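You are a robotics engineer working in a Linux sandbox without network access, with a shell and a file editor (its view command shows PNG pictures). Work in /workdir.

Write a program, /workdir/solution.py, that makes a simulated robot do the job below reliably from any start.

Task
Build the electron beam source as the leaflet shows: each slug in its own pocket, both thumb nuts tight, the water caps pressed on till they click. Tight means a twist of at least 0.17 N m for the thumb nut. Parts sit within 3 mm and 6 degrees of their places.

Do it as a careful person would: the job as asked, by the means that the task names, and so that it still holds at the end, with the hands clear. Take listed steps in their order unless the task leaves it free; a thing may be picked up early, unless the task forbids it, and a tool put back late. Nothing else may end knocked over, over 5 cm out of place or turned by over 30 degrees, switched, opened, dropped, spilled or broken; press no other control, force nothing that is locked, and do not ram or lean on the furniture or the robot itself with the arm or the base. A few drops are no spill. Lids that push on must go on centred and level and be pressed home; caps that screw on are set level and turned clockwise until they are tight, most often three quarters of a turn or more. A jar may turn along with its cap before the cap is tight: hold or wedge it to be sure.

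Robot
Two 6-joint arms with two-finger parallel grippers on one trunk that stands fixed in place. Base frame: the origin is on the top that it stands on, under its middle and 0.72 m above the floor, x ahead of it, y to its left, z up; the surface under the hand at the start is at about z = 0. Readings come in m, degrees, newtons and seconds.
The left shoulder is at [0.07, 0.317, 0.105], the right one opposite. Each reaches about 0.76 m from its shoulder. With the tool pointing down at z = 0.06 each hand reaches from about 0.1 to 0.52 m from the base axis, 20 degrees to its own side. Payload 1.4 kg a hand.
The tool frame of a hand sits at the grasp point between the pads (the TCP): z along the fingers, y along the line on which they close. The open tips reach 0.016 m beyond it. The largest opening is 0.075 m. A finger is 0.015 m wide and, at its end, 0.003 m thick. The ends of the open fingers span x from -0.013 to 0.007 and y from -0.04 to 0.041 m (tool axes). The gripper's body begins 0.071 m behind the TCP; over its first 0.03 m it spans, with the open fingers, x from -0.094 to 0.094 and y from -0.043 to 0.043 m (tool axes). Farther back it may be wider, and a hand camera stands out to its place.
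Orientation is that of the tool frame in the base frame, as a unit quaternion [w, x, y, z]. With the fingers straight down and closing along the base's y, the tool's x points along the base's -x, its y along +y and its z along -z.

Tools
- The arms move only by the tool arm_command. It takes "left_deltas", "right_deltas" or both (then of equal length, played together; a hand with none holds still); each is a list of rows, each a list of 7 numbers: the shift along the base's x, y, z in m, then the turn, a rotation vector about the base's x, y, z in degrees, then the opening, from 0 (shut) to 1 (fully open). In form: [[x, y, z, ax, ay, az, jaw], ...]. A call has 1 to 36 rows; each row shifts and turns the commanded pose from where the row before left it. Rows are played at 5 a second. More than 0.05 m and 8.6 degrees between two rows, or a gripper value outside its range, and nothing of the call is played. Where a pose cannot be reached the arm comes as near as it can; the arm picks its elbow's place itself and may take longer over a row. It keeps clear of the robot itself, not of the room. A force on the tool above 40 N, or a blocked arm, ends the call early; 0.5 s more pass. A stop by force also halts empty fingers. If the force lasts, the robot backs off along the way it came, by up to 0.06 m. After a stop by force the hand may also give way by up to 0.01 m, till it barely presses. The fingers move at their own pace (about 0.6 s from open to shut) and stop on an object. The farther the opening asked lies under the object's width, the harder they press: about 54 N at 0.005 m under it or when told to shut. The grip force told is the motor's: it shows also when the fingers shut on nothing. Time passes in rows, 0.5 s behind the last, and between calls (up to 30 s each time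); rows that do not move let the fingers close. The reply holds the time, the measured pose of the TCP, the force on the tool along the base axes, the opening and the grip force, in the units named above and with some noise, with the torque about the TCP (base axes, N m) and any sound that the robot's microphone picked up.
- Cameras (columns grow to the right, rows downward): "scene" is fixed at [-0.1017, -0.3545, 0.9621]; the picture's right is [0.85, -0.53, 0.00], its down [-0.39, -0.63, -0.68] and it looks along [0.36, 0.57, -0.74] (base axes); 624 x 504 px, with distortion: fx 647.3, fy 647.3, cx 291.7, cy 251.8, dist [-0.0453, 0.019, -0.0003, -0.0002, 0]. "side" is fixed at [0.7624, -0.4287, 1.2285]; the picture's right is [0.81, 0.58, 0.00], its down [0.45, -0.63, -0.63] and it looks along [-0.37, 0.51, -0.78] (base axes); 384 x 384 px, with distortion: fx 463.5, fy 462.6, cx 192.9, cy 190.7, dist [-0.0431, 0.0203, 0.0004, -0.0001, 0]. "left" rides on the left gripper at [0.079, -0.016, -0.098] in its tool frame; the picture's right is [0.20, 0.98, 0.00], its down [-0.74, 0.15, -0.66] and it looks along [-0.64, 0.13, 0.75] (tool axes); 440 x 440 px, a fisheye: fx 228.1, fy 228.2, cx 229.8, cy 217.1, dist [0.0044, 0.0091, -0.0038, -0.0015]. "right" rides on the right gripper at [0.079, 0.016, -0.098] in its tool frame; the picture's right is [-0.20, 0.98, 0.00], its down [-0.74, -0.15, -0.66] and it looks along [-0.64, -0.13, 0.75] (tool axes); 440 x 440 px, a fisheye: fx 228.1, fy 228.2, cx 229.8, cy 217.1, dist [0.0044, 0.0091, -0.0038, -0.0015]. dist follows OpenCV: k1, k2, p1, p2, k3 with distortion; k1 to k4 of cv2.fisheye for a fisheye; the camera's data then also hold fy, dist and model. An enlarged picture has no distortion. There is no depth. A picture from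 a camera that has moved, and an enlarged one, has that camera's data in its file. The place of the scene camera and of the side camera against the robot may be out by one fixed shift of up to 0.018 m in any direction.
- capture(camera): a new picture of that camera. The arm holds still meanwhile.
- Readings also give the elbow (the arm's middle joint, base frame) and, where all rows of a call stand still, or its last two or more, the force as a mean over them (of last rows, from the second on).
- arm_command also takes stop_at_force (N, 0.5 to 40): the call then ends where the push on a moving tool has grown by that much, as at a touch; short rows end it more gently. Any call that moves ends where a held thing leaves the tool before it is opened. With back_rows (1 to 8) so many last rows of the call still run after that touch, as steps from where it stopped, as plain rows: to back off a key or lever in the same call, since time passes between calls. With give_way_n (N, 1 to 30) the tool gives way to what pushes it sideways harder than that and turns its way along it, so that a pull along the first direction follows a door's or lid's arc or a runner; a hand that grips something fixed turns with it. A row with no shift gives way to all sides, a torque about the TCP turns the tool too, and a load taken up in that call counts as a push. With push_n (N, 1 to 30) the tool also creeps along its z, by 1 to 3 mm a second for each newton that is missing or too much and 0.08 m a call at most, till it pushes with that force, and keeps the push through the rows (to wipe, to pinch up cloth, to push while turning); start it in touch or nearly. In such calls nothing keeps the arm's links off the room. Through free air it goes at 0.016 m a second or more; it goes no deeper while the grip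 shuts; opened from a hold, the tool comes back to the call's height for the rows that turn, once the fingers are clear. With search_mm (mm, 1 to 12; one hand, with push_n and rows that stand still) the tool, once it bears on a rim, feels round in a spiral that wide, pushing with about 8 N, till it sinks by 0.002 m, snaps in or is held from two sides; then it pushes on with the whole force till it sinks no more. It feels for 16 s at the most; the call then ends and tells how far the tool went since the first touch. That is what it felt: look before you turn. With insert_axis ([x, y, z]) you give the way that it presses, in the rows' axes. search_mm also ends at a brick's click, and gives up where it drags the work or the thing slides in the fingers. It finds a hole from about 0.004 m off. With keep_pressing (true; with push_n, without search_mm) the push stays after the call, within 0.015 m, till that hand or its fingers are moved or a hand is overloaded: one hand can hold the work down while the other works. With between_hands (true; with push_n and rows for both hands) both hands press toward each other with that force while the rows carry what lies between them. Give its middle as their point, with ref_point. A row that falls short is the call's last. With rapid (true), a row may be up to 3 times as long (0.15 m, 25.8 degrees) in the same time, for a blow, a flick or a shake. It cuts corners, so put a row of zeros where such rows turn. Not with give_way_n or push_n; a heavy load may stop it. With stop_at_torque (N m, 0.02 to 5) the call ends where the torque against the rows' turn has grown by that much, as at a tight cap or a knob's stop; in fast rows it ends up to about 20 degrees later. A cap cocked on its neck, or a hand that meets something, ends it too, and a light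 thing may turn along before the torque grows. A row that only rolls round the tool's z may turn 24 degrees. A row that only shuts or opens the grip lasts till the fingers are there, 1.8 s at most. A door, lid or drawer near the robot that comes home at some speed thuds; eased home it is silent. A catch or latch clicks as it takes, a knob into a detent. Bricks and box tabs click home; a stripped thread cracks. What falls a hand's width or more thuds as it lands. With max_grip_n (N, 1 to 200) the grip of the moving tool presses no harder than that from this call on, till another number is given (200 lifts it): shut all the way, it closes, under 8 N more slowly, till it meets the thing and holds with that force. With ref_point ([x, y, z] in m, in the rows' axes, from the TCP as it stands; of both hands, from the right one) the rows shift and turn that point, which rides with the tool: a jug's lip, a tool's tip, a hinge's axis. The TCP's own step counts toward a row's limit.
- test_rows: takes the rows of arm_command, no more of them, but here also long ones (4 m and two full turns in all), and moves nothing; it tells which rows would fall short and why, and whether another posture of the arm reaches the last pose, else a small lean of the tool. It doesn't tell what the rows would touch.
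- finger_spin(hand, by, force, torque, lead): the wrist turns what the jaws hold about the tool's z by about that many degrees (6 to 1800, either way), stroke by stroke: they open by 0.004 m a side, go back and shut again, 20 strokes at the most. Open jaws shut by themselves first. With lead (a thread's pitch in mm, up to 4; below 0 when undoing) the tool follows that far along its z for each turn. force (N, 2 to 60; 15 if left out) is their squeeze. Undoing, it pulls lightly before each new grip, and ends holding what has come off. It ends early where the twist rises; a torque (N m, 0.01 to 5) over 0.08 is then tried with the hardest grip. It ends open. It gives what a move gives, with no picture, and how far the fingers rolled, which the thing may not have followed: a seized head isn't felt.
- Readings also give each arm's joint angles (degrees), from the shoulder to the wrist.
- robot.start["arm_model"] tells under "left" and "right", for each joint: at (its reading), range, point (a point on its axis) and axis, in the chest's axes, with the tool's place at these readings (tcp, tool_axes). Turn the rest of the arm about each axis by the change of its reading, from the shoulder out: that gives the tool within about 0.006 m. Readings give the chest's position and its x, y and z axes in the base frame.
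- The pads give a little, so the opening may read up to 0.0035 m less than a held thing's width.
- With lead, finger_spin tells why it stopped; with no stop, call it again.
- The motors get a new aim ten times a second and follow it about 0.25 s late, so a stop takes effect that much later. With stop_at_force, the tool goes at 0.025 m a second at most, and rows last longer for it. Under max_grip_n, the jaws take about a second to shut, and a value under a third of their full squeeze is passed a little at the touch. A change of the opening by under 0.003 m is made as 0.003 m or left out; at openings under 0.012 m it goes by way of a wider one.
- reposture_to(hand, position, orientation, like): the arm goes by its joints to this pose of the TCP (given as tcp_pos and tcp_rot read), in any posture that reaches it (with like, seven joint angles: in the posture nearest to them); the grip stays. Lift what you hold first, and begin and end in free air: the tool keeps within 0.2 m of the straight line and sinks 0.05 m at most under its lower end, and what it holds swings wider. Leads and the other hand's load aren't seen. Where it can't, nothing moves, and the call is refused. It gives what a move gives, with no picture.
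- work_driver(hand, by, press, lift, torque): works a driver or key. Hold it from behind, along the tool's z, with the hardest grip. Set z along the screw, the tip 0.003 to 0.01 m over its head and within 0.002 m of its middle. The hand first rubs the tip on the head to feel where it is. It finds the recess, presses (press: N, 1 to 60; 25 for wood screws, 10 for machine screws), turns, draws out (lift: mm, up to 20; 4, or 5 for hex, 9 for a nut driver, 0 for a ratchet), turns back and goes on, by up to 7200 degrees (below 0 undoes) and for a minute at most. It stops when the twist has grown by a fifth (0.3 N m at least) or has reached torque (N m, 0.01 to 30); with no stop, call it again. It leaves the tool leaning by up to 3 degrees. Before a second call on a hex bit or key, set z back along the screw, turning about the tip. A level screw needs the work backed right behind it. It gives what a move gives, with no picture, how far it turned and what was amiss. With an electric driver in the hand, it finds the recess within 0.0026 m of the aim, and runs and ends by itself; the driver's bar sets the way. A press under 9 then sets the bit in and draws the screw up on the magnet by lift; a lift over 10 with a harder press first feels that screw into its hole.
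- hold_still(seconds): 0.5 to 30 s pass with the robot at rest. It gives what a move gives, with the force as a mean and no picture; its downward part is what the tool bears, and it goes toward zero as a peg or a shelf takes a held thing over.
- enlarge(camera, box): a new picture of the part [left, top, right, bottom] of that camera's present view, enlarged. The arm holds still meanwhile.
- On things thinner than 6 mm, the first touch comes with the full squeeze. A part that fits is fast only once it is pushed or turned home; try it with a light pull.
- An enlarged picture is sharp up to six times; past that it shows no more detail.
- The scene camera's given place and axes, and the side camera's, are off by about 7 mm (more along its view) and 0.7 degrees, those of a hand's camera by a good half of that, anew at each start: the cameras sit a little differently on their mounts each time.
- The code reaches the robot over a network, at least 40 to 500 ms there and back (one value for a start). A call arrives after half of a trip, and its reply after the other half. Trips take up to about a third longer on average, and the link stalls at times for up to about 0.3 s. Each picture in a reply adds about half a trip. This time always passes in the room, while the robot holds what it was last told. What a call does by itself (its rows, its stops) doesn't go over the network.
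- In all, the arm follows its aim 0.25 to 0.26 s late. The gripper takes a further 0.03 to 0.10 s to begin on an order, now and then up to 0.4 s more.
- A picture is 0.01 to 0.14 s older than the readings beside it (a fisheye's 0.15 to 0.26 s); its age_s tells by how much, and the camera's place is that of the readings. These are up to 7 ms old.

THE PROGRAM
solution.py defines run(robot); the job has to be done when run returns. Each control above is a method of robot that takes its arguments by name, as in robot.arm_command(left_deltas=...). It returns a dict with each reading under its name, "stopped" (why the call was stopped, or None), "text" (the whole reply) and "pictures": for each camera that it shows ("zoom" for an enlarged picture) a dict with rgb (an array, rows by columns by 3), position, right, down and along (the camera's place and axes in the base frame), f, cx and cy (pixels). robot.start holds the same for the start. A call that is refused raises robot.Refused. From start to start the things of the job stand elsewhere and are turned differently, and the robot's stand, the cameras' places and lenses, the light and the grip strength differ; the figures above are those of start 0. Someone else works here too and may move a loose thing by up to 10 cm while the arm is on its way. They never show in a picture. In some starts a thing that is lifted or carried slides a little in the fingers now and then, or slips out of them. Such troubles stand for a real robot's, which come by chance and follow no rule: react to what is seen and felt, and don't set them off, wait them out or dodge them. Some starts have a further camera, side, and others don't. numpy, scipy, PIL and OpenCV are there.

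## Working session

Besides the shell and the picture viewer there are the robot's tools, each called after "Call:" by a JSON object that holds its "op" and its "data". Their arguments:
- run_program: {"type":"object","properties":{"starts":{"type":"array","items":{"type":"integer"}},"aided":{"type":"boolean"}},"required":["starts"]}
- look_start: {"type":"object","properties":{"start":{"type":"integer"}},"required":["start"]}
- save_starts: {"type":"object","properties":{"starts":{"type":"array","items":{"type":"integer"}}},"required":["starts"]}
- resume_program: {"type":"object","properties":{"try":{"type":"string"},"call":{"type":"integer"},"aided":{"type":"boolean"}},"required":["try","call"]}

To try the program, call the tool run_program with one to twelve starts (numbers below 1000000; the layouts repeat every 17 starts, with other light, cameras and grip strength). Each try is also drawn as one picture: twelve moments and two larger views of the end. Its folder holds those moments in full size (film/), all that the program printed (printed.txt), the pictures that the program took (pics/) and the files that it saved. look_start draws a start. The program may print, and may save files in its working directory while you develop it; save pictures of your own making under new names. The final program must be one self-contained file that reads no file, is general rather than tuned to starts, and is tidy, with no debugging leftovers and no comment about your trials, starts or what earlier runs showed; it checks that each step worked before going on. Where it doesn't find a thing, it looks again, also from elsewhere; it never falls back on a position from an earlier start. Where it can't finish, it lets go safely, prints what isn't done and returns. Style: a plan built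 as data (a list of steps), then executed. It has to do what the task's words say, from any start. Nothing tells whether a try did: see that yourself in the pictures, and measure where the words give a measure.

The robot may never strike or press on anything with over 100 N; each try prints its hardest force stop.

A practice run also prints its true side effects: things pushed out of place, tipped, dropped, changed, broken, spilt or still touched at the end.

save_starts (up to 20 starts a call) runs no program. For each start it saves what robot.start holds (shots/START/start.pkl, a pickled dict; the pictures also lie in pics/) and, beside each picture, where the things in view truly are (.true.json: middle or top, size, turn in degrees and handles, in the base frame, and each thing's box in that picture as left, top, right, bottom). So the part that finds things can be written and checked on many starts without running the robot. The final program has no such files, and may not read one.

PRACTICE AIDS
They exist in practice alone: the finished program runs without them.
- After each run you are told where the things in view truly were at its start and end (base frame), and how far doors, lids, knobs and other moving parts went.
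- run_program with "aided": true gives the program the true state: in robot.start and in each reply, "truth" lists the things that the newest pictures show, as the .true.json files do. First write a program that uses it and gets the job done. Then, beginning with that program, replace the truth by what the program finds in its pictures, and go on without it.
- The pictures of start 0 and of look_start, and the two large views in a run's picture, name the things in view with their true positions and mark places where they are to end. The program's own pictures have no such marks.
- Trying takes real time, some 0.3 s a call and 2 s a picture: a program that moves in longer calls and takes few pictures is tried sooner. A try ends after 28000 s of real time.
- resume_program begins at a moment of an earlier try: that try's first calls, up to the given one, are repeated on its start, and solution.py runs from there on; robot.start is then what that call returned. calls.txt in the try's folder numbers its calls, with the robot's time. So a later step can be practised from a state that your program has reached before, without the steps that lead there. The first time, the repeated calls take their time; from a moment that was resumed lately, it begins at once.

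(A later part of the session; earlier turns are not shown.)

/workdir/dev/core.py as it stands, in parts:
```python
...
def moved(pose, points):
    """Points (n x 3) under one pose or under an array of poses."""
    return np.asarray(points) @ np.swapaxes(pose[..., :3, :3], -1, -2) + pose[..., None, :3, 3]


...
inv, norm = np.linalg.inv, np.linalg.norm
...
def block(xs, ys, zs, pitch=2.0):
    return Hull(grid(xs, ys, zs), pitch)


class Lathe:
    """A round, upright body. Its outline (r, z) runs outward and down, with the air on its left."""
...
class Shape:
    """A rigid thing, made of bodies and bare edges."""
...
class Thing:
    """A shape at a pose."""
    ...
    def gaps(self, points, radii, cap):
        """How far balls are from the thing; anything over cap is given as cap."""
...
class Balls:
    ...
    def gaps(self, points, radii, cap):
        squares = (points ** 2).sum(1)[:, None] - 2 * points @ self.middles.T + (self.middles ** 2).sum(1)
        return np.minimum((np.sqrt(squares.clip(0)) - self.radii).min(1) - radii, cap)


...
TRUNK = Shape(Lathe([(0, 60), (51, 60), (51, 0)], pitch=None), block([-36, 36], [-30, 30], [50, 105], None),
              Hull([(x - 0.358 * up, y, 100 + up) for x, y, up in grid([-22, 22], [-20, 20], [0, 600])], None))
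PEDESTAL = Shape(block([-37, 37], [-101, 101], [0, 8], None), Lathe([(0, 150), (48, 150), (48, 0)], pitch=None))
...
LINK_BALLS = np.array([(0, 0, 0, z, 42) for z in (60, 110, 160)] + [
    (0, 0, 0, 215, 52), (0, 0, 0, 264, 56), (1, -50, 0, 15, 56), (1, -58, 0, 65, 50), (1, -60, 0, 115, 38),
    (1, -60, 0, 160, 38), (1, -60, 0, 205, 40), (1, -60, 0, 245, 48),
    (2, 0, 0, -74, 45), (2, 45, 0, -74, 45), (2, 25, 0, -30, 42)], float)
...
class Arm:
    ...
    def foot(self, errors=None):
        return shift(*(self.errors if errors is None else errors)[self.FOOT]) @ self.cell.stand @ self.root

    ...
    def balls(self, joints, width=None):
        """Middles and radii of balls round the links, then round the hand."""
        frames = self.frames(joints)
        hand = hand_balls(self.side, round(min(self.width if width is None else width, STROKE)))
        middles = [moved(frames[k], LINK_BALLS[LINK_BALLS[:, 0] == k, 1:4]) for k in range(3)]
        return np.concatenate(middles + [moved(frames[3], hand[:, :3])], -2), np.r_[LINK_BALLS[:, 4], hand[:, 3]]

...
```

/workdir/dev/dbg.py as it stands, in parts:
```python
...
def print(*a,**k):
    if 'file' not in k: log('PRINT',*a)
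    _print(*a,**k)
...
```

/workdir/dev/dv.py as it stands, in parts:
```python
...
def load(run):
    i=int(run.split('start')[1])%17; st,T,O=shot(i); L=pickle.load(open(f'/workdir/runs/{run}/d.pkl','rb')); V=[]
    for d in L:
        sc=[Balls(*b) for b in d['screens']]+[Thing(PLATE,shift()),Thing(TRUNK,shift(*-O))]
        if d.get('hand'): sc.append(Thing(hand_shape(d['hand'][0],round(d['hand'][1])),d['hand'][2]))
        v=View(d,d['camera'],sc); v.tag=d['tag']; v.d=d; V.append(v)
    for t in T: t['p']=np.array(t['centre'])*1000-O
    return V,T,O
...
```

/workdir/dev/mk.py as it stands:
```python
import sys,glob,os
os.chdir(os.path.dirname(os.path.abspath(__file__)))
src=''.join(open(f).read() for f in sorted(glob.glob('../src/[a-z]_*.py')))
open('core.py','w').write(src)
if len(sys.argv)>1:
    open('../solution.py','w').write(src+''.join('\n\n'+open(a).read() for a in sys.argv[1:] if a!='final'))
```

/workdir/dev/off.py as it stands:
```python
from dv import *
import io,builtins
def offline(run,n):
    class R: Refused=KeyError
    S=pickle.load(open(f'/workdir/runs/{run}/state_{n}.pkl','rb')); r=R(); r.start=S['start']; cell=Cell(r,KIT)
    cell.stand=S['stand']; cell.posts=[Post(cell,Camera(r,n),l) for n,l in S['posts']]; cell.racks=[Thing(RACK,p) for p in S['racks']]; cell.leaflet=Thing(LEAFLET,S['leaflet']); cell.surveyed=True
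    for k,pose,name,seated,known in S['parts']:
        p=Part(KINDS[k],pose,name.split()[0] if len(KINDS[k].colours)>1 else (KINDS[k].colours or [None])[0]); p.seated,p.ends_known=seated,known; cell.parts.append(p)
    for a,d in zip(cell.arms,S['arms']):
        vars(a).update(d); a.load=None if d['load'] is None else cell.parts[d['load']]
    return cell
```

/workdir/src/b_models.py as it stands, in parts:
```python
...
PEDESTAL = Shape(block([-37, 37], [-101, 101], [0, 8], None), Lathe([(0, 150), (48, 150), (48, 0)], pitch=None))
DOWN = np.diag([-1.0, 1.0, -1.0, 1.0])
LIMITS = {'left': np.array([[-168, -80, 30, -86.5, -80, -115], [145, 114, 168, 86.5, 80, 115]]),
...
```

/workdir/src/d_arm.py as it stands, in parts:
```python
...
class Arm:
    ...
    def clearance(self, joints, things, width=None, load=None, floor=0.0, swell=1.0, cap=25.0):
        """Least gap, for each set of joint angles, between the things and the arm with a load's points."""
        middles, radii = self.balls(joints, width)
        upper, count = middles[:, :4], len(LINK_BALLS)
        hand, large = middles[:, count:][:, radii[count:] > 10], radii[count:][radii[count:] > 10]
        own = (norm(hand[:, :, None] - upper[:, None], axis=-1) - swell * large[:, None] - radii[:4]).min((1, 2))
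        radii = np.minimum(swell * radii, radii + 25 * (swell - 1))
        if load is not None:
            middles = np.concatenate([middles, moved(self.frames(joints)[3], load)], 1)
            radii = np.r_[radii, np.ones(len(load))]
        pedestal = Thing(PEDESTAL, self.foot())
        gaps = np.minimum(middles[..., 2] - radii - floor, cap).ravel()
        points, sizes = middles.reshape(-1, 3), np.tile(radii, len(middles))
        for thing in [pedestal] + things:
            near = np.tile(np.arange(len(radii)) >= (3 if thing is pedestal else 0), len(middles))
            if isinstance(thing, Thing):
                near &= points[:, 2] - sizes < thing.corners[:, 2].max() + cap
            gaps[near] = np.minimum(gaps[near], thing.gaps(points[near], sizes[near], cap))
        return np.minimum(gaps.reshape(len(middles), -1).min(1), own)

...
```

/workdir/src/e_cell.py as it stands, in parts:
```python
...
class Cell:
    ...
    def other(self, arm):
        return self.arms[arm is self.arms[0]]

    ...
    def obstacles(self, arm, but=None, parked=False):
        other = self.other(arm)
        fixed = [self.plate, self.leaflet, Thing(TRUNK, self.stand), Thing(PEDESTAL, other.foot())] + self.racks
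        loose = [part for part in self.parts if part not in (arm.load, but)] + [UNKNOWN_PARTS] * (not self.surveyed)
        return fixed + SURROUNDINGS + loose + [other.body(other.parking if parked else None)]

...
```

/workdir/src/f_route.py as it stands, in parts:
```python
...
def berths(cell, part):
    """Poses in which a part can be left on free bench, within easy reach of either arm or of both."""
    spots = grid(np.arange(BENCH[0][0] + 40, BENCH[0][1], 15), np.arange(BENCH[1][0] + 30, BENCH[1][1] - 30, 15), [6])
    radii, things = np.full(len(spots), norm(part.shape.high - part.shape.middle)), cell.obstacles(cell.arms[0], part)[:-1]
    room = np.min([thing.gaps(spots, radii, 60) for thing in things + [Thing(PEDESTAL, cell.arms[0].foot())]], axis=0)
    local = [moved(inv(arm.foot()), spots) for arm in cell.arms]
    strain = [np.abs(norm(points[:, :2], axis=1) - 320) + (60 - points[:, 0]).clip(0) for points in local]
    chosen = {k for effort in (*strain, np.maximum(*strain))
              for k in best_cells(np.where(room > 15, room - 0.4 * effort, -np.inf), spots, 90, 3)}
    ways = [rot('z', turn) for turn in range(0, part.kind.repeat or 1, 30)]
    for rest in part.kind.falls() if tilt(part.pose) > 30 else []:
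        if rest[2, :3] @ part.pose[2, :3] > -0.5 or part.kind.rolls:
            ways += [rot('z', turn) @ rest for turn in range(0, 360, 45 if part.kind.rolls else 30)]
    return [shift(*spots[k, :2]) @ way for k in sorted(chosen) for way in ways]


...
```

```bash
cd /workdir/dev; cat > t15.py <<'E'
from off import *
cell=offline('022_start11',295); arm=cell.arms[0]; arm.errors=np.zeros(24)
G=pickle.load(open('/workdir/runs/025_start11/guard.pkl','rb'))
trunk=Thing(TRUNK,cell.stand); ped=Thing(PEDESTAL,arm.foot()); import collections; R=collections.defaultdict(list)
for js,bad,t in G:
    k=bad[0]-1 if bad else 35; j=js[k]
    m,r=arm.balls(j[None],30); m=m[0]; n=len(LINK_BALLS)
    tg=trunk.gaps(m,r,200).min(); p=ped.gaps(m[n:],r[n:],200); own=(norm(m[n:,None]-m[None,:4],axis=-1)-r[n:,None]-r[:4]).min()
    R[round(j[0]/30)*30].append((bool(bad),round(tg),round(p.min()),round(own),p.argmin(),*moved(inv(arm.foot()),m[[n+p.argmin()]])[0].round().astype(int),k,round(j[5]),'body' in t))
for k in sorted(R):
    v=np.array(R[k]); b=v[v[:,0]==1]; f=v[v[:,0]==0]; mn=lambda v:np.minimum(np.minimum(v[:,1],v[:,2]),v[:,3])
    print(k,'blocked',len(b),np.sort(mn(b))[-6:],'free',len(f),np.sort(mn(f))[:4] if len(f) else '')
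    for r in b[mn(b)>9][:7]: print('      ',r[1:])
E
python t15.py
```

```text
-180 blocked 0 [] free 1 [21]
-150 blocked 32 [11 14 14 16 17 22] free 12 [4 4 5 9]
       [129  16  27 103 -62 -49 156  14  41   1]
       [147  14  24   8 -49 -41  56  35 -50   1]
       [ 110   31   22    1  -55 -101   41   33  -36    1]
       [133  11  25   8 -48 -36  39  32 -60   1]
       [108  17  27  18 -57 -35  64  26 -52   1]
       [117  14  26 104 -70 -34 128  34 -82   1]
-120 blocked 39 [24 26 26 26 31 32] free 6 [-11   4  10  23]
       [ 22  30  37   8 -10 -78  65  28 -52   1]
       [ 50  16  12   8 -10 -64  66  30 -34   1]
       [ 15  27  50   9 -48 -60  40  26  47   1]
       [ 28  16  41   9 -46 -47  42  32  52   1]
       [ 66  18  13   8 -42 -53  65  18 -39   1]
       [ 32  36  39   8   1 -86  60  20 -42   1]
       [ 33  28  10 108 -73 -25 193  21  18   1]
-90 blocked 44 [27 28 28 32 33 37] free 0 
       [  17   34   47    8   -8 -118   43   28   59    1]
       [ 51  16  26 103 -15 -77 159  26  33   1]
       [  45   33   40    8   -6 -113   43   23   67    1]
       [  48   37   43  103   18 -100  146   25   49    1]
       [ 28  29  23   9  12 -78  69  15  22   1]
       [  12   32   52    0   -8 -131   42   26   38    1]
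       [ 33  28  36  19  12 -77  70  31  44   1]
-60 blocked 15 [21 25 25 25 28 35] free 1 [24]
       [ 64  18  24   9  18 -65  66  27  24   1]
       [ 70  25  35   8  50 -55  58  23 -49   1]
       [ 53  20  12  10  46 -92  30  25 -23   1]
       [ 92  25  44   8  49 -56  37  27 -73   1]
       [  54   35   56   10    1 -134   45   18   48    1]
       [  46   21   72    1   21 -114   31   27   50    1]
       [ 50  17  57   0  44 -78  27  26 -55   1]
-30 blocked 12 [ 4  9 10 10 12 17] free 10 [-25 -13  -6  10]
       [133  18  17   9  55 -40  58  20  20   1]
       [129  10  32   6  59   3  21  34 -47   1]
       [135  12  15   9  51 -35  50  34  22   1]
       [106  10  23   3  44 -40  48  34  58   1]
0 blocked 12 [ 8 11 11 11 16 16] free 6 [-15  -1  13  26]
       [194  11  27   8  60  -7  41  34 -73   1]
       [145  16  28 103  80  11 136  25  60   1]
       [153  16  29   9  65   7  73  16  52   1]
       [153  11  24 103  74  13 143  31  64   1]
       [176  12  11   8  60 -12  54  29 -41   1]
30 blocked 16 [12 13 14 15 19 31] free 2 [3 6]
       [200  13  42   9  52  84  22  29 -61   1]
       [197  14  21 104  68  38 138  26 -39   1]
       [181  19  34  19  69   4  34  28  39   1]
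       [193  12  21 104  65  39 138  32 -47   1]
       [200  15  15   8  43  48  61  29 -35   1]
       [200  31  41   1  58 105  41  25 -49   1]
       [159  12  25 103  75  12 138  33  67   1]
60 blocked 19 [27 27 27 28 32 36] free 0 
       [134  11  25 103  36  66 149  17  72   1]
       [200  33  27   0  69  94  43  27  29   1]
       [200  28  52   0  61 107  38  31  56   1]
       [200  24  36   9  28  68  58  26  63   1]
       [200  36  40   0  62  91  46  24  33   1]
       [150  27  38 104  36  84 141  23 -86   1]
       [176  27  35 104  49  76 138  24 -81   1]
90 blocked 4 [-19 -16   0  19] free 0 
       [200  19  60  10  58 118  29  29  40   1]
120 blocked 25 [20 22 26 28 30 34] free 1 [2]
       [170  30  38 103 -55  76 142  29  67   1]
       [164  24  20 108  47  70 182  16  33   1]
       [136  13  25 104 -28  71 146  34 -65   1]
       [200  22  50  11 -61 112  25  27 -53   1]
       [200  34  40   1 -55 109  44  23 -46   1]
       [200  35  26   8 -32  78  59  24 -43   1]
       [200  17  56   1 -54 115  27  25 -66   1]
150 blocked 2 [ 0 20] free 1 [-1]
       [182  20  30 103 -61  58 138  28  63   1]
```

```bash
cd /workdir/dev; cat > t15.py <<'E'
from off import *
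from scipy.optimize import differential_evolution as de
cell=offline('022_start11',295); arm=cell.arms[0]; arm.errors=np.zeros(24)
G=pickle.load(open('/workdir/runs/025_start11/guard.pkl','rb')); n=len(LINK_BALLS)
J=np.array([(js[bad[0]-1]+js[bad[0]-2])/2 if bad else js[35] for js,bad,t in G if not bad or bad[0]>14]); B=np.array([bool(bad) for js,bad,t in G if not bad or bad[0]>14])
m,r=arm.balls(J,30); tg=Thing(TRUNK,cell.stand).gaps(m.reshape(-1,3),np.tile(r,len(m)),200).reshape(len(m),-1).min(1)
own=(norm(m[:,n:,None]-m[:,None,:4],axis=-1)-r[n:,None]-r[:4]).min((1,2))
P=moved(inv(arm.foot()),m[:,n:].reshape(-1,3)).reshape(len(m),-1,3); r=r[n:]
def box(a,b,h):
    d=np.abs(P)-[a,b,h]; return (norm(d.clip(0),axis=-1)+d.max(-1).clip(None,0)-r).min(1)
def caps(b,h): return (np.sqrt(P[...,0]**2+(np.abs(P[...,1])-b).clip(0)**2+(P[...,2]-h)**2)-r).min(1)
def cyl(H): return (np.hypot(norm(P[...,:2],axis=-1),(P[...,2]-H).clip(0))-r).min(1)
for name,f,bounds in (('box',lambda x:box(*x[3:6])-x[6],[(20,70),(60,130),(0,120),(0,40)]),('capsule',lambda x:caps(x[3],x[4])-x[5],[(20,130),(0,80),(20,90)])):
    def res(x):
        g=np.min([f(x),cyl(x[0])-x[1],tg,own-x[2]],0); return np.where(B,g,g.clip(None,0))
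    o=de(lambda x:np.sqrt(1+res(x)**2).mean(),[(60,200),(30,80),(-30,20)]+bounds,seed=1,maxiter=60,popsize=10,tol=1e-3)
    print(name,o.fun,o.x.round(),np.percentile(res(o.x),[2,10,50,90,98]).round())
E
python t15.py
```

```text
box 3.1026165972504978 [117.  59. -16.  37. 109.  57.   0.] [-8. -4.  0.  6.  8.]
capsule 3.712586740537481 [118.  58. -16.  68.  29.  46.] [-12.  -7.   0.   6.   8.]
```

```bash
cd /workdir/dev; cat > ed.py <<'E'
def edit(p,*pairs):
    p='/workdir/src/'+p; s=open(p).read()
    for a,b in pairs:
        assert a in s,(p,a[:70]); s=s.replace(a,b)
    open(p,'w').write(s)
E
python - <<'E'
from ed import edit
edit('b_models.py',("DOWN = np.diag","PEDESTAL_ZONE = Shape(block([-42, 42], [-114, 114], [0, 61], None), Lathe([(0, 160), (63, 160), (63, 0)], pitch=None))\nDOWN = np.diag"))
edit('d_arm.py',("pedestal = Thing(PEDESTAL, self.foot())","pedestal = Thing(PEDESTAL_ZONE, self.foot())"))
edit('e_cell.py',("Thing(PEDESTAL, other.foot())] + self.racks","Thing(PEDESTAL_ZONE, other.foot())] + self.racks"))
edit('f_route.py',("[Thing(PEDESTAL, cell.arms[0].foot())]","[Thing(PEDESTAL_ZONE, cell.arms[0].foot())]"))
E
python mk.py; (python t4.py 0 1 2 3 4 5 6 7 8 > o1.txt & python t4.py 9 10 11 12 13 14 15 16 > o2.txt; wait); cat o1.txt o2.txt
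```

```text
0 44 lin:l0(16) lin:l20(21) lin:l20(21) lin:l0(21) slu:l0(15) slu:l20(21) slu:l0(15) slu:l0(18) cro:l0(17) pie:l10(19) pie:l20(40)>l0 ins:l0(19) ins:l30(29) emi:l0(28) nut:l0(15) nut:FAIL[array([507., -15.])] nut:l30(39)>l0 nut:none cap:l90(49)>l58 cap:l90(48)>l58
1 19 lin:l0(17) lin:l10(18) lin:l0(17) lin:l0(16) slu:l10(18) slu:l10(19) slu:r10(18) slu:l0(16) cro:r20(22) pie:r30(26) pie:r10(40)>r10 ins:r0(17) ins:r20(21) emi:r10(21) nut:r0(16) nut:FAIL[array([ 218., -108.])] nut:r0(15) nut:none cap:l58(36) cap:r52(45)
2 30 lin:l20(21) lin:r20(21) lin:l20(22) lin:l10(21) slu:l20(21) slu:l30(26) slu:l20(21) slu:r0(18) cro:l20(22) pie:r10(20) pie:r10(36)>r0 ins:r0(16) ins:FAIL[array([543., -32.])] emi:r0(24) nut:r0(15) nut:FAIL[array([ 318., -455.])] nut:r0(15) nut:none cap:l90(47)>l58 cap:r58(37)
3 43 lin:r0(17) lin:r20(21) lin:l20(21) lin:l10(20) slu:r10(18) slu:l38(52)>r0 slu:l20(21) slu:l10(20) cro:l20(21) pie:r10(20) pie:r10(36)>r0 ins:r0(16) ins:l20(22) emi:r0(19) nut:r0(15) nut:FAIL[array([ 338., -325.])] nut:r0(15) nut:none cap:l90(47)>l58 cap:r58(48)
4 33 lin:l0(15) lin:l0(15) lin:l0(15) lin:l10(18) slu:l10(23) slu:l0(23) slu:l30(32) slu:l0(15) cro:l0(18) pie:l20(22) pie:r20(38)>l0 ins:l0(19) ins:l0(22) emi:l0(17) nut:l0(15) nut:FAIL[array([ 305., -122.])] nut:l10(21) nut:none cap:l90(49)>l58 cap:r58(35)
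5 19 lin:l10(18) lin:r20(21) lin:l10(18) lin:l10(24) slu:l10(19) slu:l20(21) slu:l20(21) slu:r10(18) cro:l20(21) pie:r20(22) pie:r10(37)>r0 ins:r0(16) ins:r0(17) emi:r0(17) nut:r0(15) nut:FAIL[array([ 196., -291.])] nut:r0(23) nut:none cap:l58(43) cap:r58(35)
6 39 lin:l0(17) lin:r0(17) lin:r20(21) lin:l0(22) slu:l10(18) slu:l10(20) slu:l10(20) slu:l0(17) cro:l10(18) pie:r20(23) pie:r10(37)>r0 ins:l0(16) ins:r0(19) emi:r0(19) nut:r0(15) nut:FAIL[array([ 140., -233.])] nut:r10(28) nut:none cap:l90(56)>l58 cap:r79(69)>r58
7 14 lin:l0(15) lin:l0(17) lin:l10(21) lin:l20(24) slu:l0(16) slu:l0(16) slu:l30(24) slu:l0(15) cro:l0(17) pie:l20(22) pie:r20(38)>l0 ins:l10(25) ins:r30(24) emi:l20(25) nut:l0(15) nut:FAIL[array([109., -20.])] nut:l0(15) nut:none cap:l58(38) cap:r58(31)
8 15 lin:r0(17) lin:r10(18) lin:r20(22) lin:l30(24) slu:l20(21) slu:r0(17) slu:l20(23) slu:r10(18) cro:l20(22) pie:r10(20) pie:r10(36)>r0 ins:r10(21) ins:r38(51)>r0 emi:r0(16) nut:r0(15) nut:FAIL[array([ 546., -434.])] nut:r10(28) nut:none cap:l58(44) cap:r90(48)>r58
9 21 lin:l0(15) lin:l0(16) lin:l0(17) lin:l0(19) slu:l10(19) slu:l30(24) slu:l0(16) slu:l0(21) cro:l0(16) pie:l20(22) pie:r20(38)>l0 ins:l0(18) ins:r30(24) emi:r20(55)>l0 nut:l0(16) nut:FAIL[array([359., -92.])] nut:l10(25) nut:none cap:l52(47) cap:r58(39)
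10 26 lin:l0(15) lin:l0(16) lin:l0(19) lin:l0(21) slu:l0(15) slu:l0(21) slu:l0(15) slu:l0(15) cro:l0(17) pie:l20(22) pie:r10(35)>l0 ins:l0(19) ins:l0(24) emi:l0(16) nut:l0(18) nut:FAIL[array([ 80., 125.])] nut:l0(18) nut:none cap:l90(54)>l52 cap:l58(41)
11 39 lin:r0(16) lin:l10(21) lin:l10(19) lin:r10(23) slu:l10(18) slu:l30(44) slu:r0(16) slu:l0(18) cro:l10(21) pie:r0(17) pie:r0(35)>r0 ins:r0(16) ins:r10(28) emi:r10(28) nut:r0(15) nut:FAIL[array([ 182., -192.])] nut:r10(31) nut:none cap:r68(65)>r58 cap:FAIL[array([  98., -247.])]
12 17 lin:r0(17) lin:r0(17) lin:r10(20) lin:l10(20) slu:r10(18) slu:l30(30) slu:l20(23) slu:l20(21) cro:l20(22) pie:r10(20) pie:r10(36)>r0 ins:r0(17) ins:r10(20) emi:r0(19) nut:r0(15) nut:FAIL[array([ 178., -147.])] nut:r0(16) nut:none cap:l58(35) cap:r58(40)
13 28 lin:r0(18) lin:l20(21) lin:l10(20) lin:r10(27) slu:l10(20) slu:r20(21) slu:r0(15) slu:l10(26) cro:l20(22) pie:r10(19) pie:r0(36)>r0 ins:r0(16) ins:r10(18) emi:r0(16) nut:r0(16) nut:FAIL[array([ 228., -217.])] nut:r10(20) nut:none cap:l90(48)>l58 cap:r58(38)
14 45 lin:l0(16) lin:l0(16) lin:l10(18) lin:FAIL[array([575., 561.])] slu:l20(21) slu:l0(16) slu:l38(42)>l0 slu:l20(21) cro:l0(17) pie:l10(19) pie:l20(40)>l0 ins:l20(23) ins:l38(48)>l0 emi:FAIL[array([97., 61.])] nut:l0(15) nut:FAIL[array([327.,   9.])] nut:l0(16) nut:none cap:l90(49)>l58 cap:l58(32)
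15 36 lin:l0(17) lin:l10(19) lin:l0(17) lin:l10(19) slu:l10(18) slu:l10(29) slu:l10(18) slu:l0(17) cro:l10(18) pie:r30(26) pie:r10(40)>r10 ins:r10(18) ins:r0(22) emi:r0(16) nut:r0(16) nut:FAIL[array([ 142., -308.])] nut:FAIL[array([ 142., -308.])] nut:FAIL[array([ 142., -308.])] cap:l58(41) cap:r79(53)>r58
16 27 lin:l0(17) lin:r10(18) lin:l0(18) lin:l10(21) slu:l0(26) slu:l10(19) slu:l10(18) slu:l10(18) cro:l20(22) pie:r30(26) pie:r10(40)>r10 ins:r0(16) ins:r20(23) emi:r0(16) nut:r0(18) nut:FAIL[array([ 207., -234.])] nut:r0(20) nut:none cap:l58(35) cap:r79(53)>r58
```

```bash
cd /workdir; wc -l src/*.py; ls dev | tr '\n' ' '; cat src/h_plan.py src/i_run.py; cat dev/x7.py; cat dev/mk.py
```

```text
  300 src/a_geometry.py
  210 src/b_models.py
  192 src/c_vision.py
  411 src/d_arm.py
  277 src/e_cell.py
  131 src/f_route.py
  280 src/g_skills.py
   31 src/h_plan.py
   45 src/i_run.py
 1877 total
ba.py cal.pkl cal1.py cal2.py cal3.py core.py dbg.py dv.py e1.py e2.py e3.py ed.py fg0.py fg1.py fg2.py fing.py finger.json geo.py kin.py lf.py lg.py lib0.py m1.py mk.py o1.txt o2.txt off.py ok.py par.json pl.py plate.json pt.py pt2.py room.py sc.pkl sc.py sf.py st.py t.py t10.py t11.py t12.py t13.py t14.py t15.py t16.py t17.py t18.pkl t18.py t2.py t3.py t4.py t5.py t6.py t7.py t8.py t9.py tt.py v1.py v2.py wl.py x1.py x2.py x3.py x4.py x5.py x6.py x7.py x8.py x9.py 

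# ------------------------------------------------------------------------------------------- plan

@dataclass(frozen=True, eq=False)
class Step:
    skill: Callable
    part: str
    seat: np.ndarray       # the part's pose when the step is done
    depth: float = 0.0     # how far it goes down from where it can first touch
    proud: float = 0.0     # how much of that is left when it has merely been set on
    slant: float = 35.0    # how far the hand may lean meanwhile

    @property
    def lift(self):
        return max(self.depth + 15, LIFT - self.seat[2, 3])


SLUG_POCKETS = {'green': (1, 1), 'yellow': (1, -1), 'white': (-1, -1), 'orange': (-1, 1)}
PLAN = [
    *[Step(place, 'liner', shift(*POCKETS[pocket], 43.1), 8.6) for pocket in SLUG_POCKETS.values()],
    *[Step(place, f'{colour} slug', shift(*POCKETS[pocket], 47), 13.3) for colour, pocket in SLUG_POCKETS.items()],
    Step(place, 'cross', shift(15, 0, 42), 18.3),
    *[Step(place, 'pole piece', shift(*slot, 12), 14.5) for slot in SLOTS.values()],
    *[Step(place, 'insulator', shift(*stud, 12), 44) for stud in STUDS.values()],
    Step(place, 'emitter', shift(-93, 0, 30) @ rot('z', 90), 26),
    *[step for stud in STUDS.values() for step in (Step(place, 'nut', shift(*stud, 50.1), 6, slant=12),
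                                                   Step(tighten, 'nut', shift(*stud, 44)))],
    Step(press_on, 'blue cap', shift(*NIPPLES[1], 39.8), 17.2, proud=4, slant=60),
    Step(press_on, 'red cap', shift(*NIPPLES[-1], 39.8), 17.2, proud=4, slant=60)]
KIT = [step.part for step in PLAN if step.skill is not tighten]


def prepare(robot):
    cell = Cell(robot, KIT)
    cell.place_cameras()
    for arm in cell.arms:
        cell.calibrate(arm)
        cell.find_leaflet(arm)
        cell.park(arm)
    cell.search(cell.kit)
    cell.surveyed = True
    return cell


def recover(cell):
    """Gets the hands up and clear after a trouble, and finds out what they still hold."""
    for arm in cell.arms:
        if arm.load and not arm.holds_load():
            part, arm.load = arm.load, None
            cell.parts.remove(part)
            arm.jaw = 50
            arm.rise(max(0.0, 110 - arm.tool[2, 3]))
            cell.search([part.name], (arm.tool @ arm.held)[:3, 3], arm)
            continue
        if not arm.load and arm.width < 60:
            arm.set_jaw(arm.width + 8)
        if arm.tool[2, 3] < 105:
            arm.aim = arm.reading
            arm.rise(110 - arm.tool[2, 3])
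        if arm.load:
            inspect_load(arm)


def carry_out(cell, step):
    for tries in range(10):
        try:
            if tries:
                recover(cell)
            return step.skill(cell, step)
        except Trouble as trouble:
            print(f'{step.part}: {trouble}')
            cell.shunned += [cell.attempt] if cell.attempt else []
        finally:
            cell.attempt = None
    raise Trouble('too many tries')
def run(robot):
    try:
        cell=begin(robot)
        for k in range(len(PLAN)): save_state(cell,k); carry_out(cell,PLAN[k])
        for arm in cell.arms: cell.park(arm)
        print('all done')
    except Trouble as e: print('gave up',e)
    finally: finish()
import sys,glob,os
os.chdir(os.path.dirname(os.path.abspath(__file__)))
src=''.join(open(f).read() for f in sorted(glob.glob('../src/[a-z]_*.py')))
open('core.py','w').write(src)
if len(sys.argv)>1:
    open('../solution.py','w').write(src+''.join('\n\n'+open(a).read() for a in sys.argv[1:] if a!='final'))
```

```bash
cd /workdir; cat src/f_route.py; cat dev/t4.py; cat dev/t12.py
```

```text
# ----------------------------------------------------------------------------------------- routes

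Leg = namedtuple('Leg', 'cost part arm hold start end final')
LEAN = 14.0    # a part that was lying may be stood up leaning by this much


def from_above(place, tips, spins, pitches):
    """Poses of the tool over a place, pitched either way, with the fingertips so high."""
    spins, pitches = grid(spins, np.unique(np.outer([1, -1], pitches))).T
    heights = tips + 5 * np.cos(np.radians(pitches)) + 6 * np.abs(np.sin(np.radians(pitches)))
    return shift(*place[:2], heights) @ rot('z', spins) @ rot('y', pitches) @ DOWN @ shift(z=-11)


@lru_cache(maxsize=None)
def holds(kind):
    """Poses of the tool in the frame of a part that it holds."""
    poses = [from_above([kind.grip_x, 0], kind.tips, kind.spins, [0, 10, 20, 30, 38, 45])]
    if kind.rolls:
        pitches = np.outer([1, -1], [52, 58, 68, 79, 90, 102, 115]).ravel()
        poses.append(shift(z=kind.shape.middle[2] + 1) @ rot('y', pitches) @ DOWN @ shift(z=-12.8))
    if kind.shape is POLE:    # lying flat, it is taken by its edges where these are parallel
        for flat in kind.falls()[1:]:
            poses.append(inv(flat) @ from_above(moved(flat, [(-33, 0, 33)])[0], 1.2, (0, 180), [0, 15, 30, 35, 40]))
    return np.vstack(poses)


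def twins(kind, pose):
    """The poses in which a part looks the same as in this one."""
    return pose @ rot('z', np.arange(0, 360, kind.repeat or 15))


def rate(arm, part, poses, grips, lift, taking, steepest):
    """For each grip: the cost of taking or leaving a part at the best of the poses, and that pose."""
    tools = poses[:, None] @ grips
    low, high = arm.joints_for(tools), arm.joints_for(shift(z=lift) @ tools)
    room, slant = np.minimum(arm.leeway(low), arm.leeway(high)), np.degrees(np.arccos(-tools[..., 2, 2].clip(-1, 1)))
    lean = np.degrees(np.arccos(poses[:, 2, 2].clip(-1, 1)))[:, None]
    costs = np.where((room > 1.5) & (slant < steepest) & (np.abs(tools[..., 2, 1]) < 0.25),
                     0.15 * slant + (slant - 39).clip(0) * (tools[..., 2, 3] < 35) + 50 * np.abs(tools[..., 2, 1])
                     + (10 - room).clip(0) + 20 * (room < 2.5) + np.abs(low[..., 4:]).sum(-1) / 60
                     + (low[..., 2] - 130).clip(0) / 2 + lean - lean.min(), np.inf)
    for who, tool in arm.cell.shunned:
        miss = tools - tool
        costs += 6 * (who is arm) * ((norm(miss[..., :3, 3], axis=-1) < 12) & (norm(miss[..., :3, :3], axis=(-1, -2)) < 0.5))
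    things, spans = arm.cell.obstacles(arm, part, parked=True), np.array([part.kind.span(grip) for grip in grips])
    for joints, wider, swell, least, penalty in (
            (low, 6, 1.1, 0.3, np.inf), (high, 6, 1.0, 4.0, np.inf), (low, 18 if taking else 8, 1.5, -0.4, 8.0)):
        for span in set(spans):
            left = np.isfinite(costs) & (spans == span)
            if left.any():
                gaps = arm.clearance(joints[left], things, span + wider, swell=swell, cap=6)
                costs[left] += np.where(gaps > least, 0, penalty)
    return costs.min(0), poses[costs.argmin(0)]


def berths(cell, part):
    """Poses in which a part can be left on free bench, within easy reach of either arm or of both."""
    spots = grid(np.arange(BENCH[0][0] + 40, BENCH[0][1], 15), np.arange(BENCH[1][0] + 30, BENCH[1][1] - 30, 15), [6])
    radii, things = np.full(len(spots), norm(part.shape.high - part.shape.middle)), cell.obstacles(cell.arms[0], part)[:-1]
    room = np.min([thing.gaps(spots, radii, 60) for thing in things + [Thing(PEDESTAL_ZONE, cell.arms[0].foot())]], axis=0)
    local = [moved(inv(arm.foot()), spots) for arm in cell.arms]
    strain = [np.abs(norm(points[:, :2], axis=1) - 320) + (60 - points[:, 0]).clip(0) for points in local]
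    chosen = {k for effort in (*strain, np.maximum(*strain))
              for k in best_cells(np.where(room > 15, room - 0.4 * effort, -np.inf), spots, 90, 3)}
    ways = [rot('z', turn) for turn in range(0, part.kind.repeat or 1, 30)]
    for rest in part.kind.falls() if tilt(part.pose) > 30 else []:
        if rest[2, :3] @ part.pose[2, :3] > -0.5 or part.kind.rolls:
            ways += [rot('z', turn) @ rest for turn in range(0, 360, 45 if part.kind.rolls else 30)]
    return [shift(*spots[k, :2]) @ way for k in sorted(chosen) for way in ways]


def landings(part, berth):
    """The poses in which the part may be let go so that it comes to rest at the berth."""
    poses = twins(part.kind, berth)
    if tilt(part.pose) < 30 or tilt(berth) > 45 or not part.kind.rolls:
        return poses
    raised = shift(z=part.shape.high[0] * np.sin(np.radians(LEAN)))
    return np.vstack([poses] + [poses @ raised @ rot('y', lean) for lean in (LEAN, -LEAN)])


def steepest_at(part, pose, low):
    """How far the hand may lean: low degrees near the bench, more at a tall part."""
    return 61 if Thing(part.shape, pose).middle[2] > 30 else low


def shortest_way(lengths):
    """Nodes from 0 to 1; empty if they are not joined."""
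    _, before = dijkstra(lengths.T, indices=1, return_predecessors=True)
    way = [0]
    while before[way[-1]] >= 0:
        way.append(int(before[way[-1]]))
    return way if way[-1] == 1 else []


def first_leg(cell, part, step, relay):
    """The first leg of the best route to the step's seat: straight there, or by way of berths.

    A part that is in a hand already sets out in the grip that it has.
    """
    stops = berths(cell, part) if relay else []
    holder = next((arm for arm in cell.arms if arm.load is part), None)
    grips = np.vstack([[inv(holder.held)], holds(part.kind)]) if holder else holds(part.kind)
    takes, gives = np.full((2, 2, len(stops) + 2, len(grips)), np.inf)
    starts, ends = np.zeros((2, *takes.shape, 4, 4))
    for a, arm in enumerate(cell.arms):
        if not holder:
            steepest = steepest_at(part, part.pose, 50)
            takes[a, 0], starts[a, 0] = rate(arm, part, twins(part.kind, part.pose), grips, LIFT, True, steepest)
        takes[a, 0, 0] = 0 if arm is holder else takes[a, 0, 0]
        gives[a, 1], ends[a, 1] = rate(arm, part, twins(part.kind, step.seat), grips, step.lift, False, step.slant)
        for k, berth in enumerate(stops, 2):
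            steepest = steepest_at(part, berth, 41)
            takes[a, k], starts[a, k] = rate(arm, part, twins(part.kind, berth), grips, LIFT, True, steepest)
            gives[a, k], ends[a, k] = rate(arm, part, landings(part, berth), grips, LIFT, False, steepest)
    legs = (takes[:, :, None] + gives[:, None] + 15).transpose(1, 2, 0, 3)
    way = shortest_way(legs.min((2, 3)))
    if not way:
        return None
    a, h = np.unravel_index(legs[0, way[1]].argmin(), legs.shape[2:])
    return Leg(sum(legs[i, j].min() for i, j in zip(way, way[1:])), part, cell.arms[a], grips[h],
               starts[a, 0, h], ends[a, way[1], h], way[1] == 1)


def choose_leg(cell, parts, step):
    for relay in (False, True):
        legs = [leg for leg in (first_leg(cell, part, step, relay) for part in parts) if leg]
        if legs and (relay or min(leg.cost for leg in legs) < 48):
            return min(legs, key=lambda leg: leg.cost)
    raise Trouble(f'no way is found to bring the {step.part} to its place')
from dv import *
NAMES={'crucible liner':('liner',None),'copper slug':('slug','orange'),'alumina slug':('slug','white'),'nitride slug':('slug','yellow'),'chromia slug':('slug','green'),'divider cross':('cross',None),'pole piece':('pole piece',None),'ceramic insulator':('insulator',None),'emitter block':('emitter',None),'thumb nut':('nut',None)}
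def fake_cell(i):
    st,T,O=shot(i)
    class R: start=st
    c=Cell(R,KIT); c.stand=shift(*-O); c.leaflet=Thing(LEAFLET,shift(205))
    for t in T:
        k,col=NAMES[t['name']]; p=np.array(t['centre'])*1000-O
        yaw=t['yaw']+90*(k=='pole piece')
        c.add(Part(KINDS[k],shift(p[0],p[1],5*(k=='pole piece'))@rot('z',yaw),col))
    c.surveyed=True; c.racks=[Thing(RACK,shift(110,-215))]
    for a in c.arms:
        swing, out = grid(np.arange(-20, 61, 10), [160, 200, 240]).T
        s = solve(rot('z', swing if a.side == 'left' else -swing) @ shift(out, 0, 150) @ rot('y', -5) @ DOWN)
        a.parking=s[np.argmax(np.where(a.clearance(s,c.obstacles(a)[:-1])>22,swing-out/4,-1e9))]; a.joints=a.parking
    return c
if __name__=='__main__':
  for i in map(int,sys.argv[1:]):
    c=fake_cell(i); t=time.time(); out=[]; rng=np.random.default_rng(i)
    for step in PLAN:
        if 'cap' in step.part: c.parts.append(Part(KINDS['cap'],shift(rng.uniform(-150,-50),rng.uniform(150,300)*np.sign(step.seat[1,3]))@rot('z',rng.uniform(0,360))@KINDS['cap'].falls()[0],step.part.split()[0]))
        s=''
        for k in range(5):
            parts=[p for p in c.parts if p.name==step.part and not p.seated]
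            if not parts: s='none'; break
            try: leg=choose_leg(c,parts,step)
            except Trouble: s+='FAIL'+str([(p.middle[:2]-c.stand[:2,3]).round() for p in parts]); break
            s+=f'{leg.arm.side[0]}{np.degrees(np.arccos(-leg.hold[2,2])):.0f}'+(f'({leg.cost:.0f})' if k==0 else '')
            leg.part.pose=leg.end if leg.final or tilt(leg.end)>45 else shift(*leg.end[:2,3])@rot('z',heading(leg.end[:,0]))
            if leg.final: leg.part.seated=True; break
            s+='>'
        out.append(step.part.split()[-1][:3]+':'+s)
    print(i,round(time.time()-t),' '.join(out),flush=True)
from off import *
import glob,re
def why(cell,part,taking=True,steepest=50):
    grips=holds(part.kind); poses=twins(part.kind,part.pose)
    for arm in cell.arms:
        tools=(poses[:,None]@grips).reshape(-1,4,4); low,high=arm.joints_for(tools),arm.joints_for(shift(z=LIFT)@tools)
        slant=np.degrees(np.arccos(-tools[:,2,2].clip(-1,1)))
        a=arm.leeway(low)>2.5; b=a&(arm.leeway(high)>2.5); c=b&(slant<steepest)&(np.abs(tools[:,2,1])<.25)
        print(arm.side,'foot-rel',moved(inv(arm.foot()),[part.middle])[0].round(),'low',a.sum(),'high',b.sum(),'slant',c.sum(), 'minslant',slant[b].min() if b.any() else None)
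        if c.any():
            things=cell.obstacles(arm,part,parked=True)
            for nm,J,sw in (('low',low,1.1),('high',high,1.0)):
                G=np.array([arm.clearance(J[c],[t],part.kind.width+6,swell=sw,cap=20) for t in things]); g=G.min(0); k=g.argmax()
                t=things[G[:,k].argmin()]; print('  ',nm,'best gap',g.max().round(1),'slant',slant[c][k].round(),J[c][k].round(),'vs',getattr(t,'name',things.index(t)))
if __name__=='__main__':
  for run,name in (('022_start3','yellow slug'),('022_start4','white slug'),('022_start6','red cap'),('022_start11','yellow slug')):
    n=max(int(re.search(r'state_(\d+)',f)[1]) for f in glob.glob(f'/workdir/runs/{run}/state_*'))
    cell=offline(run,n); part=[p for p in cell.parts if p.name==name][0]
    print(run,n,part.pose[:3,3].round(),part.pose[:3,2].round(2),'leaflet',untwist(cell.leaflet.pose).round(),'stand',cell.stand[:2,3].round()); why(cell,part)
```

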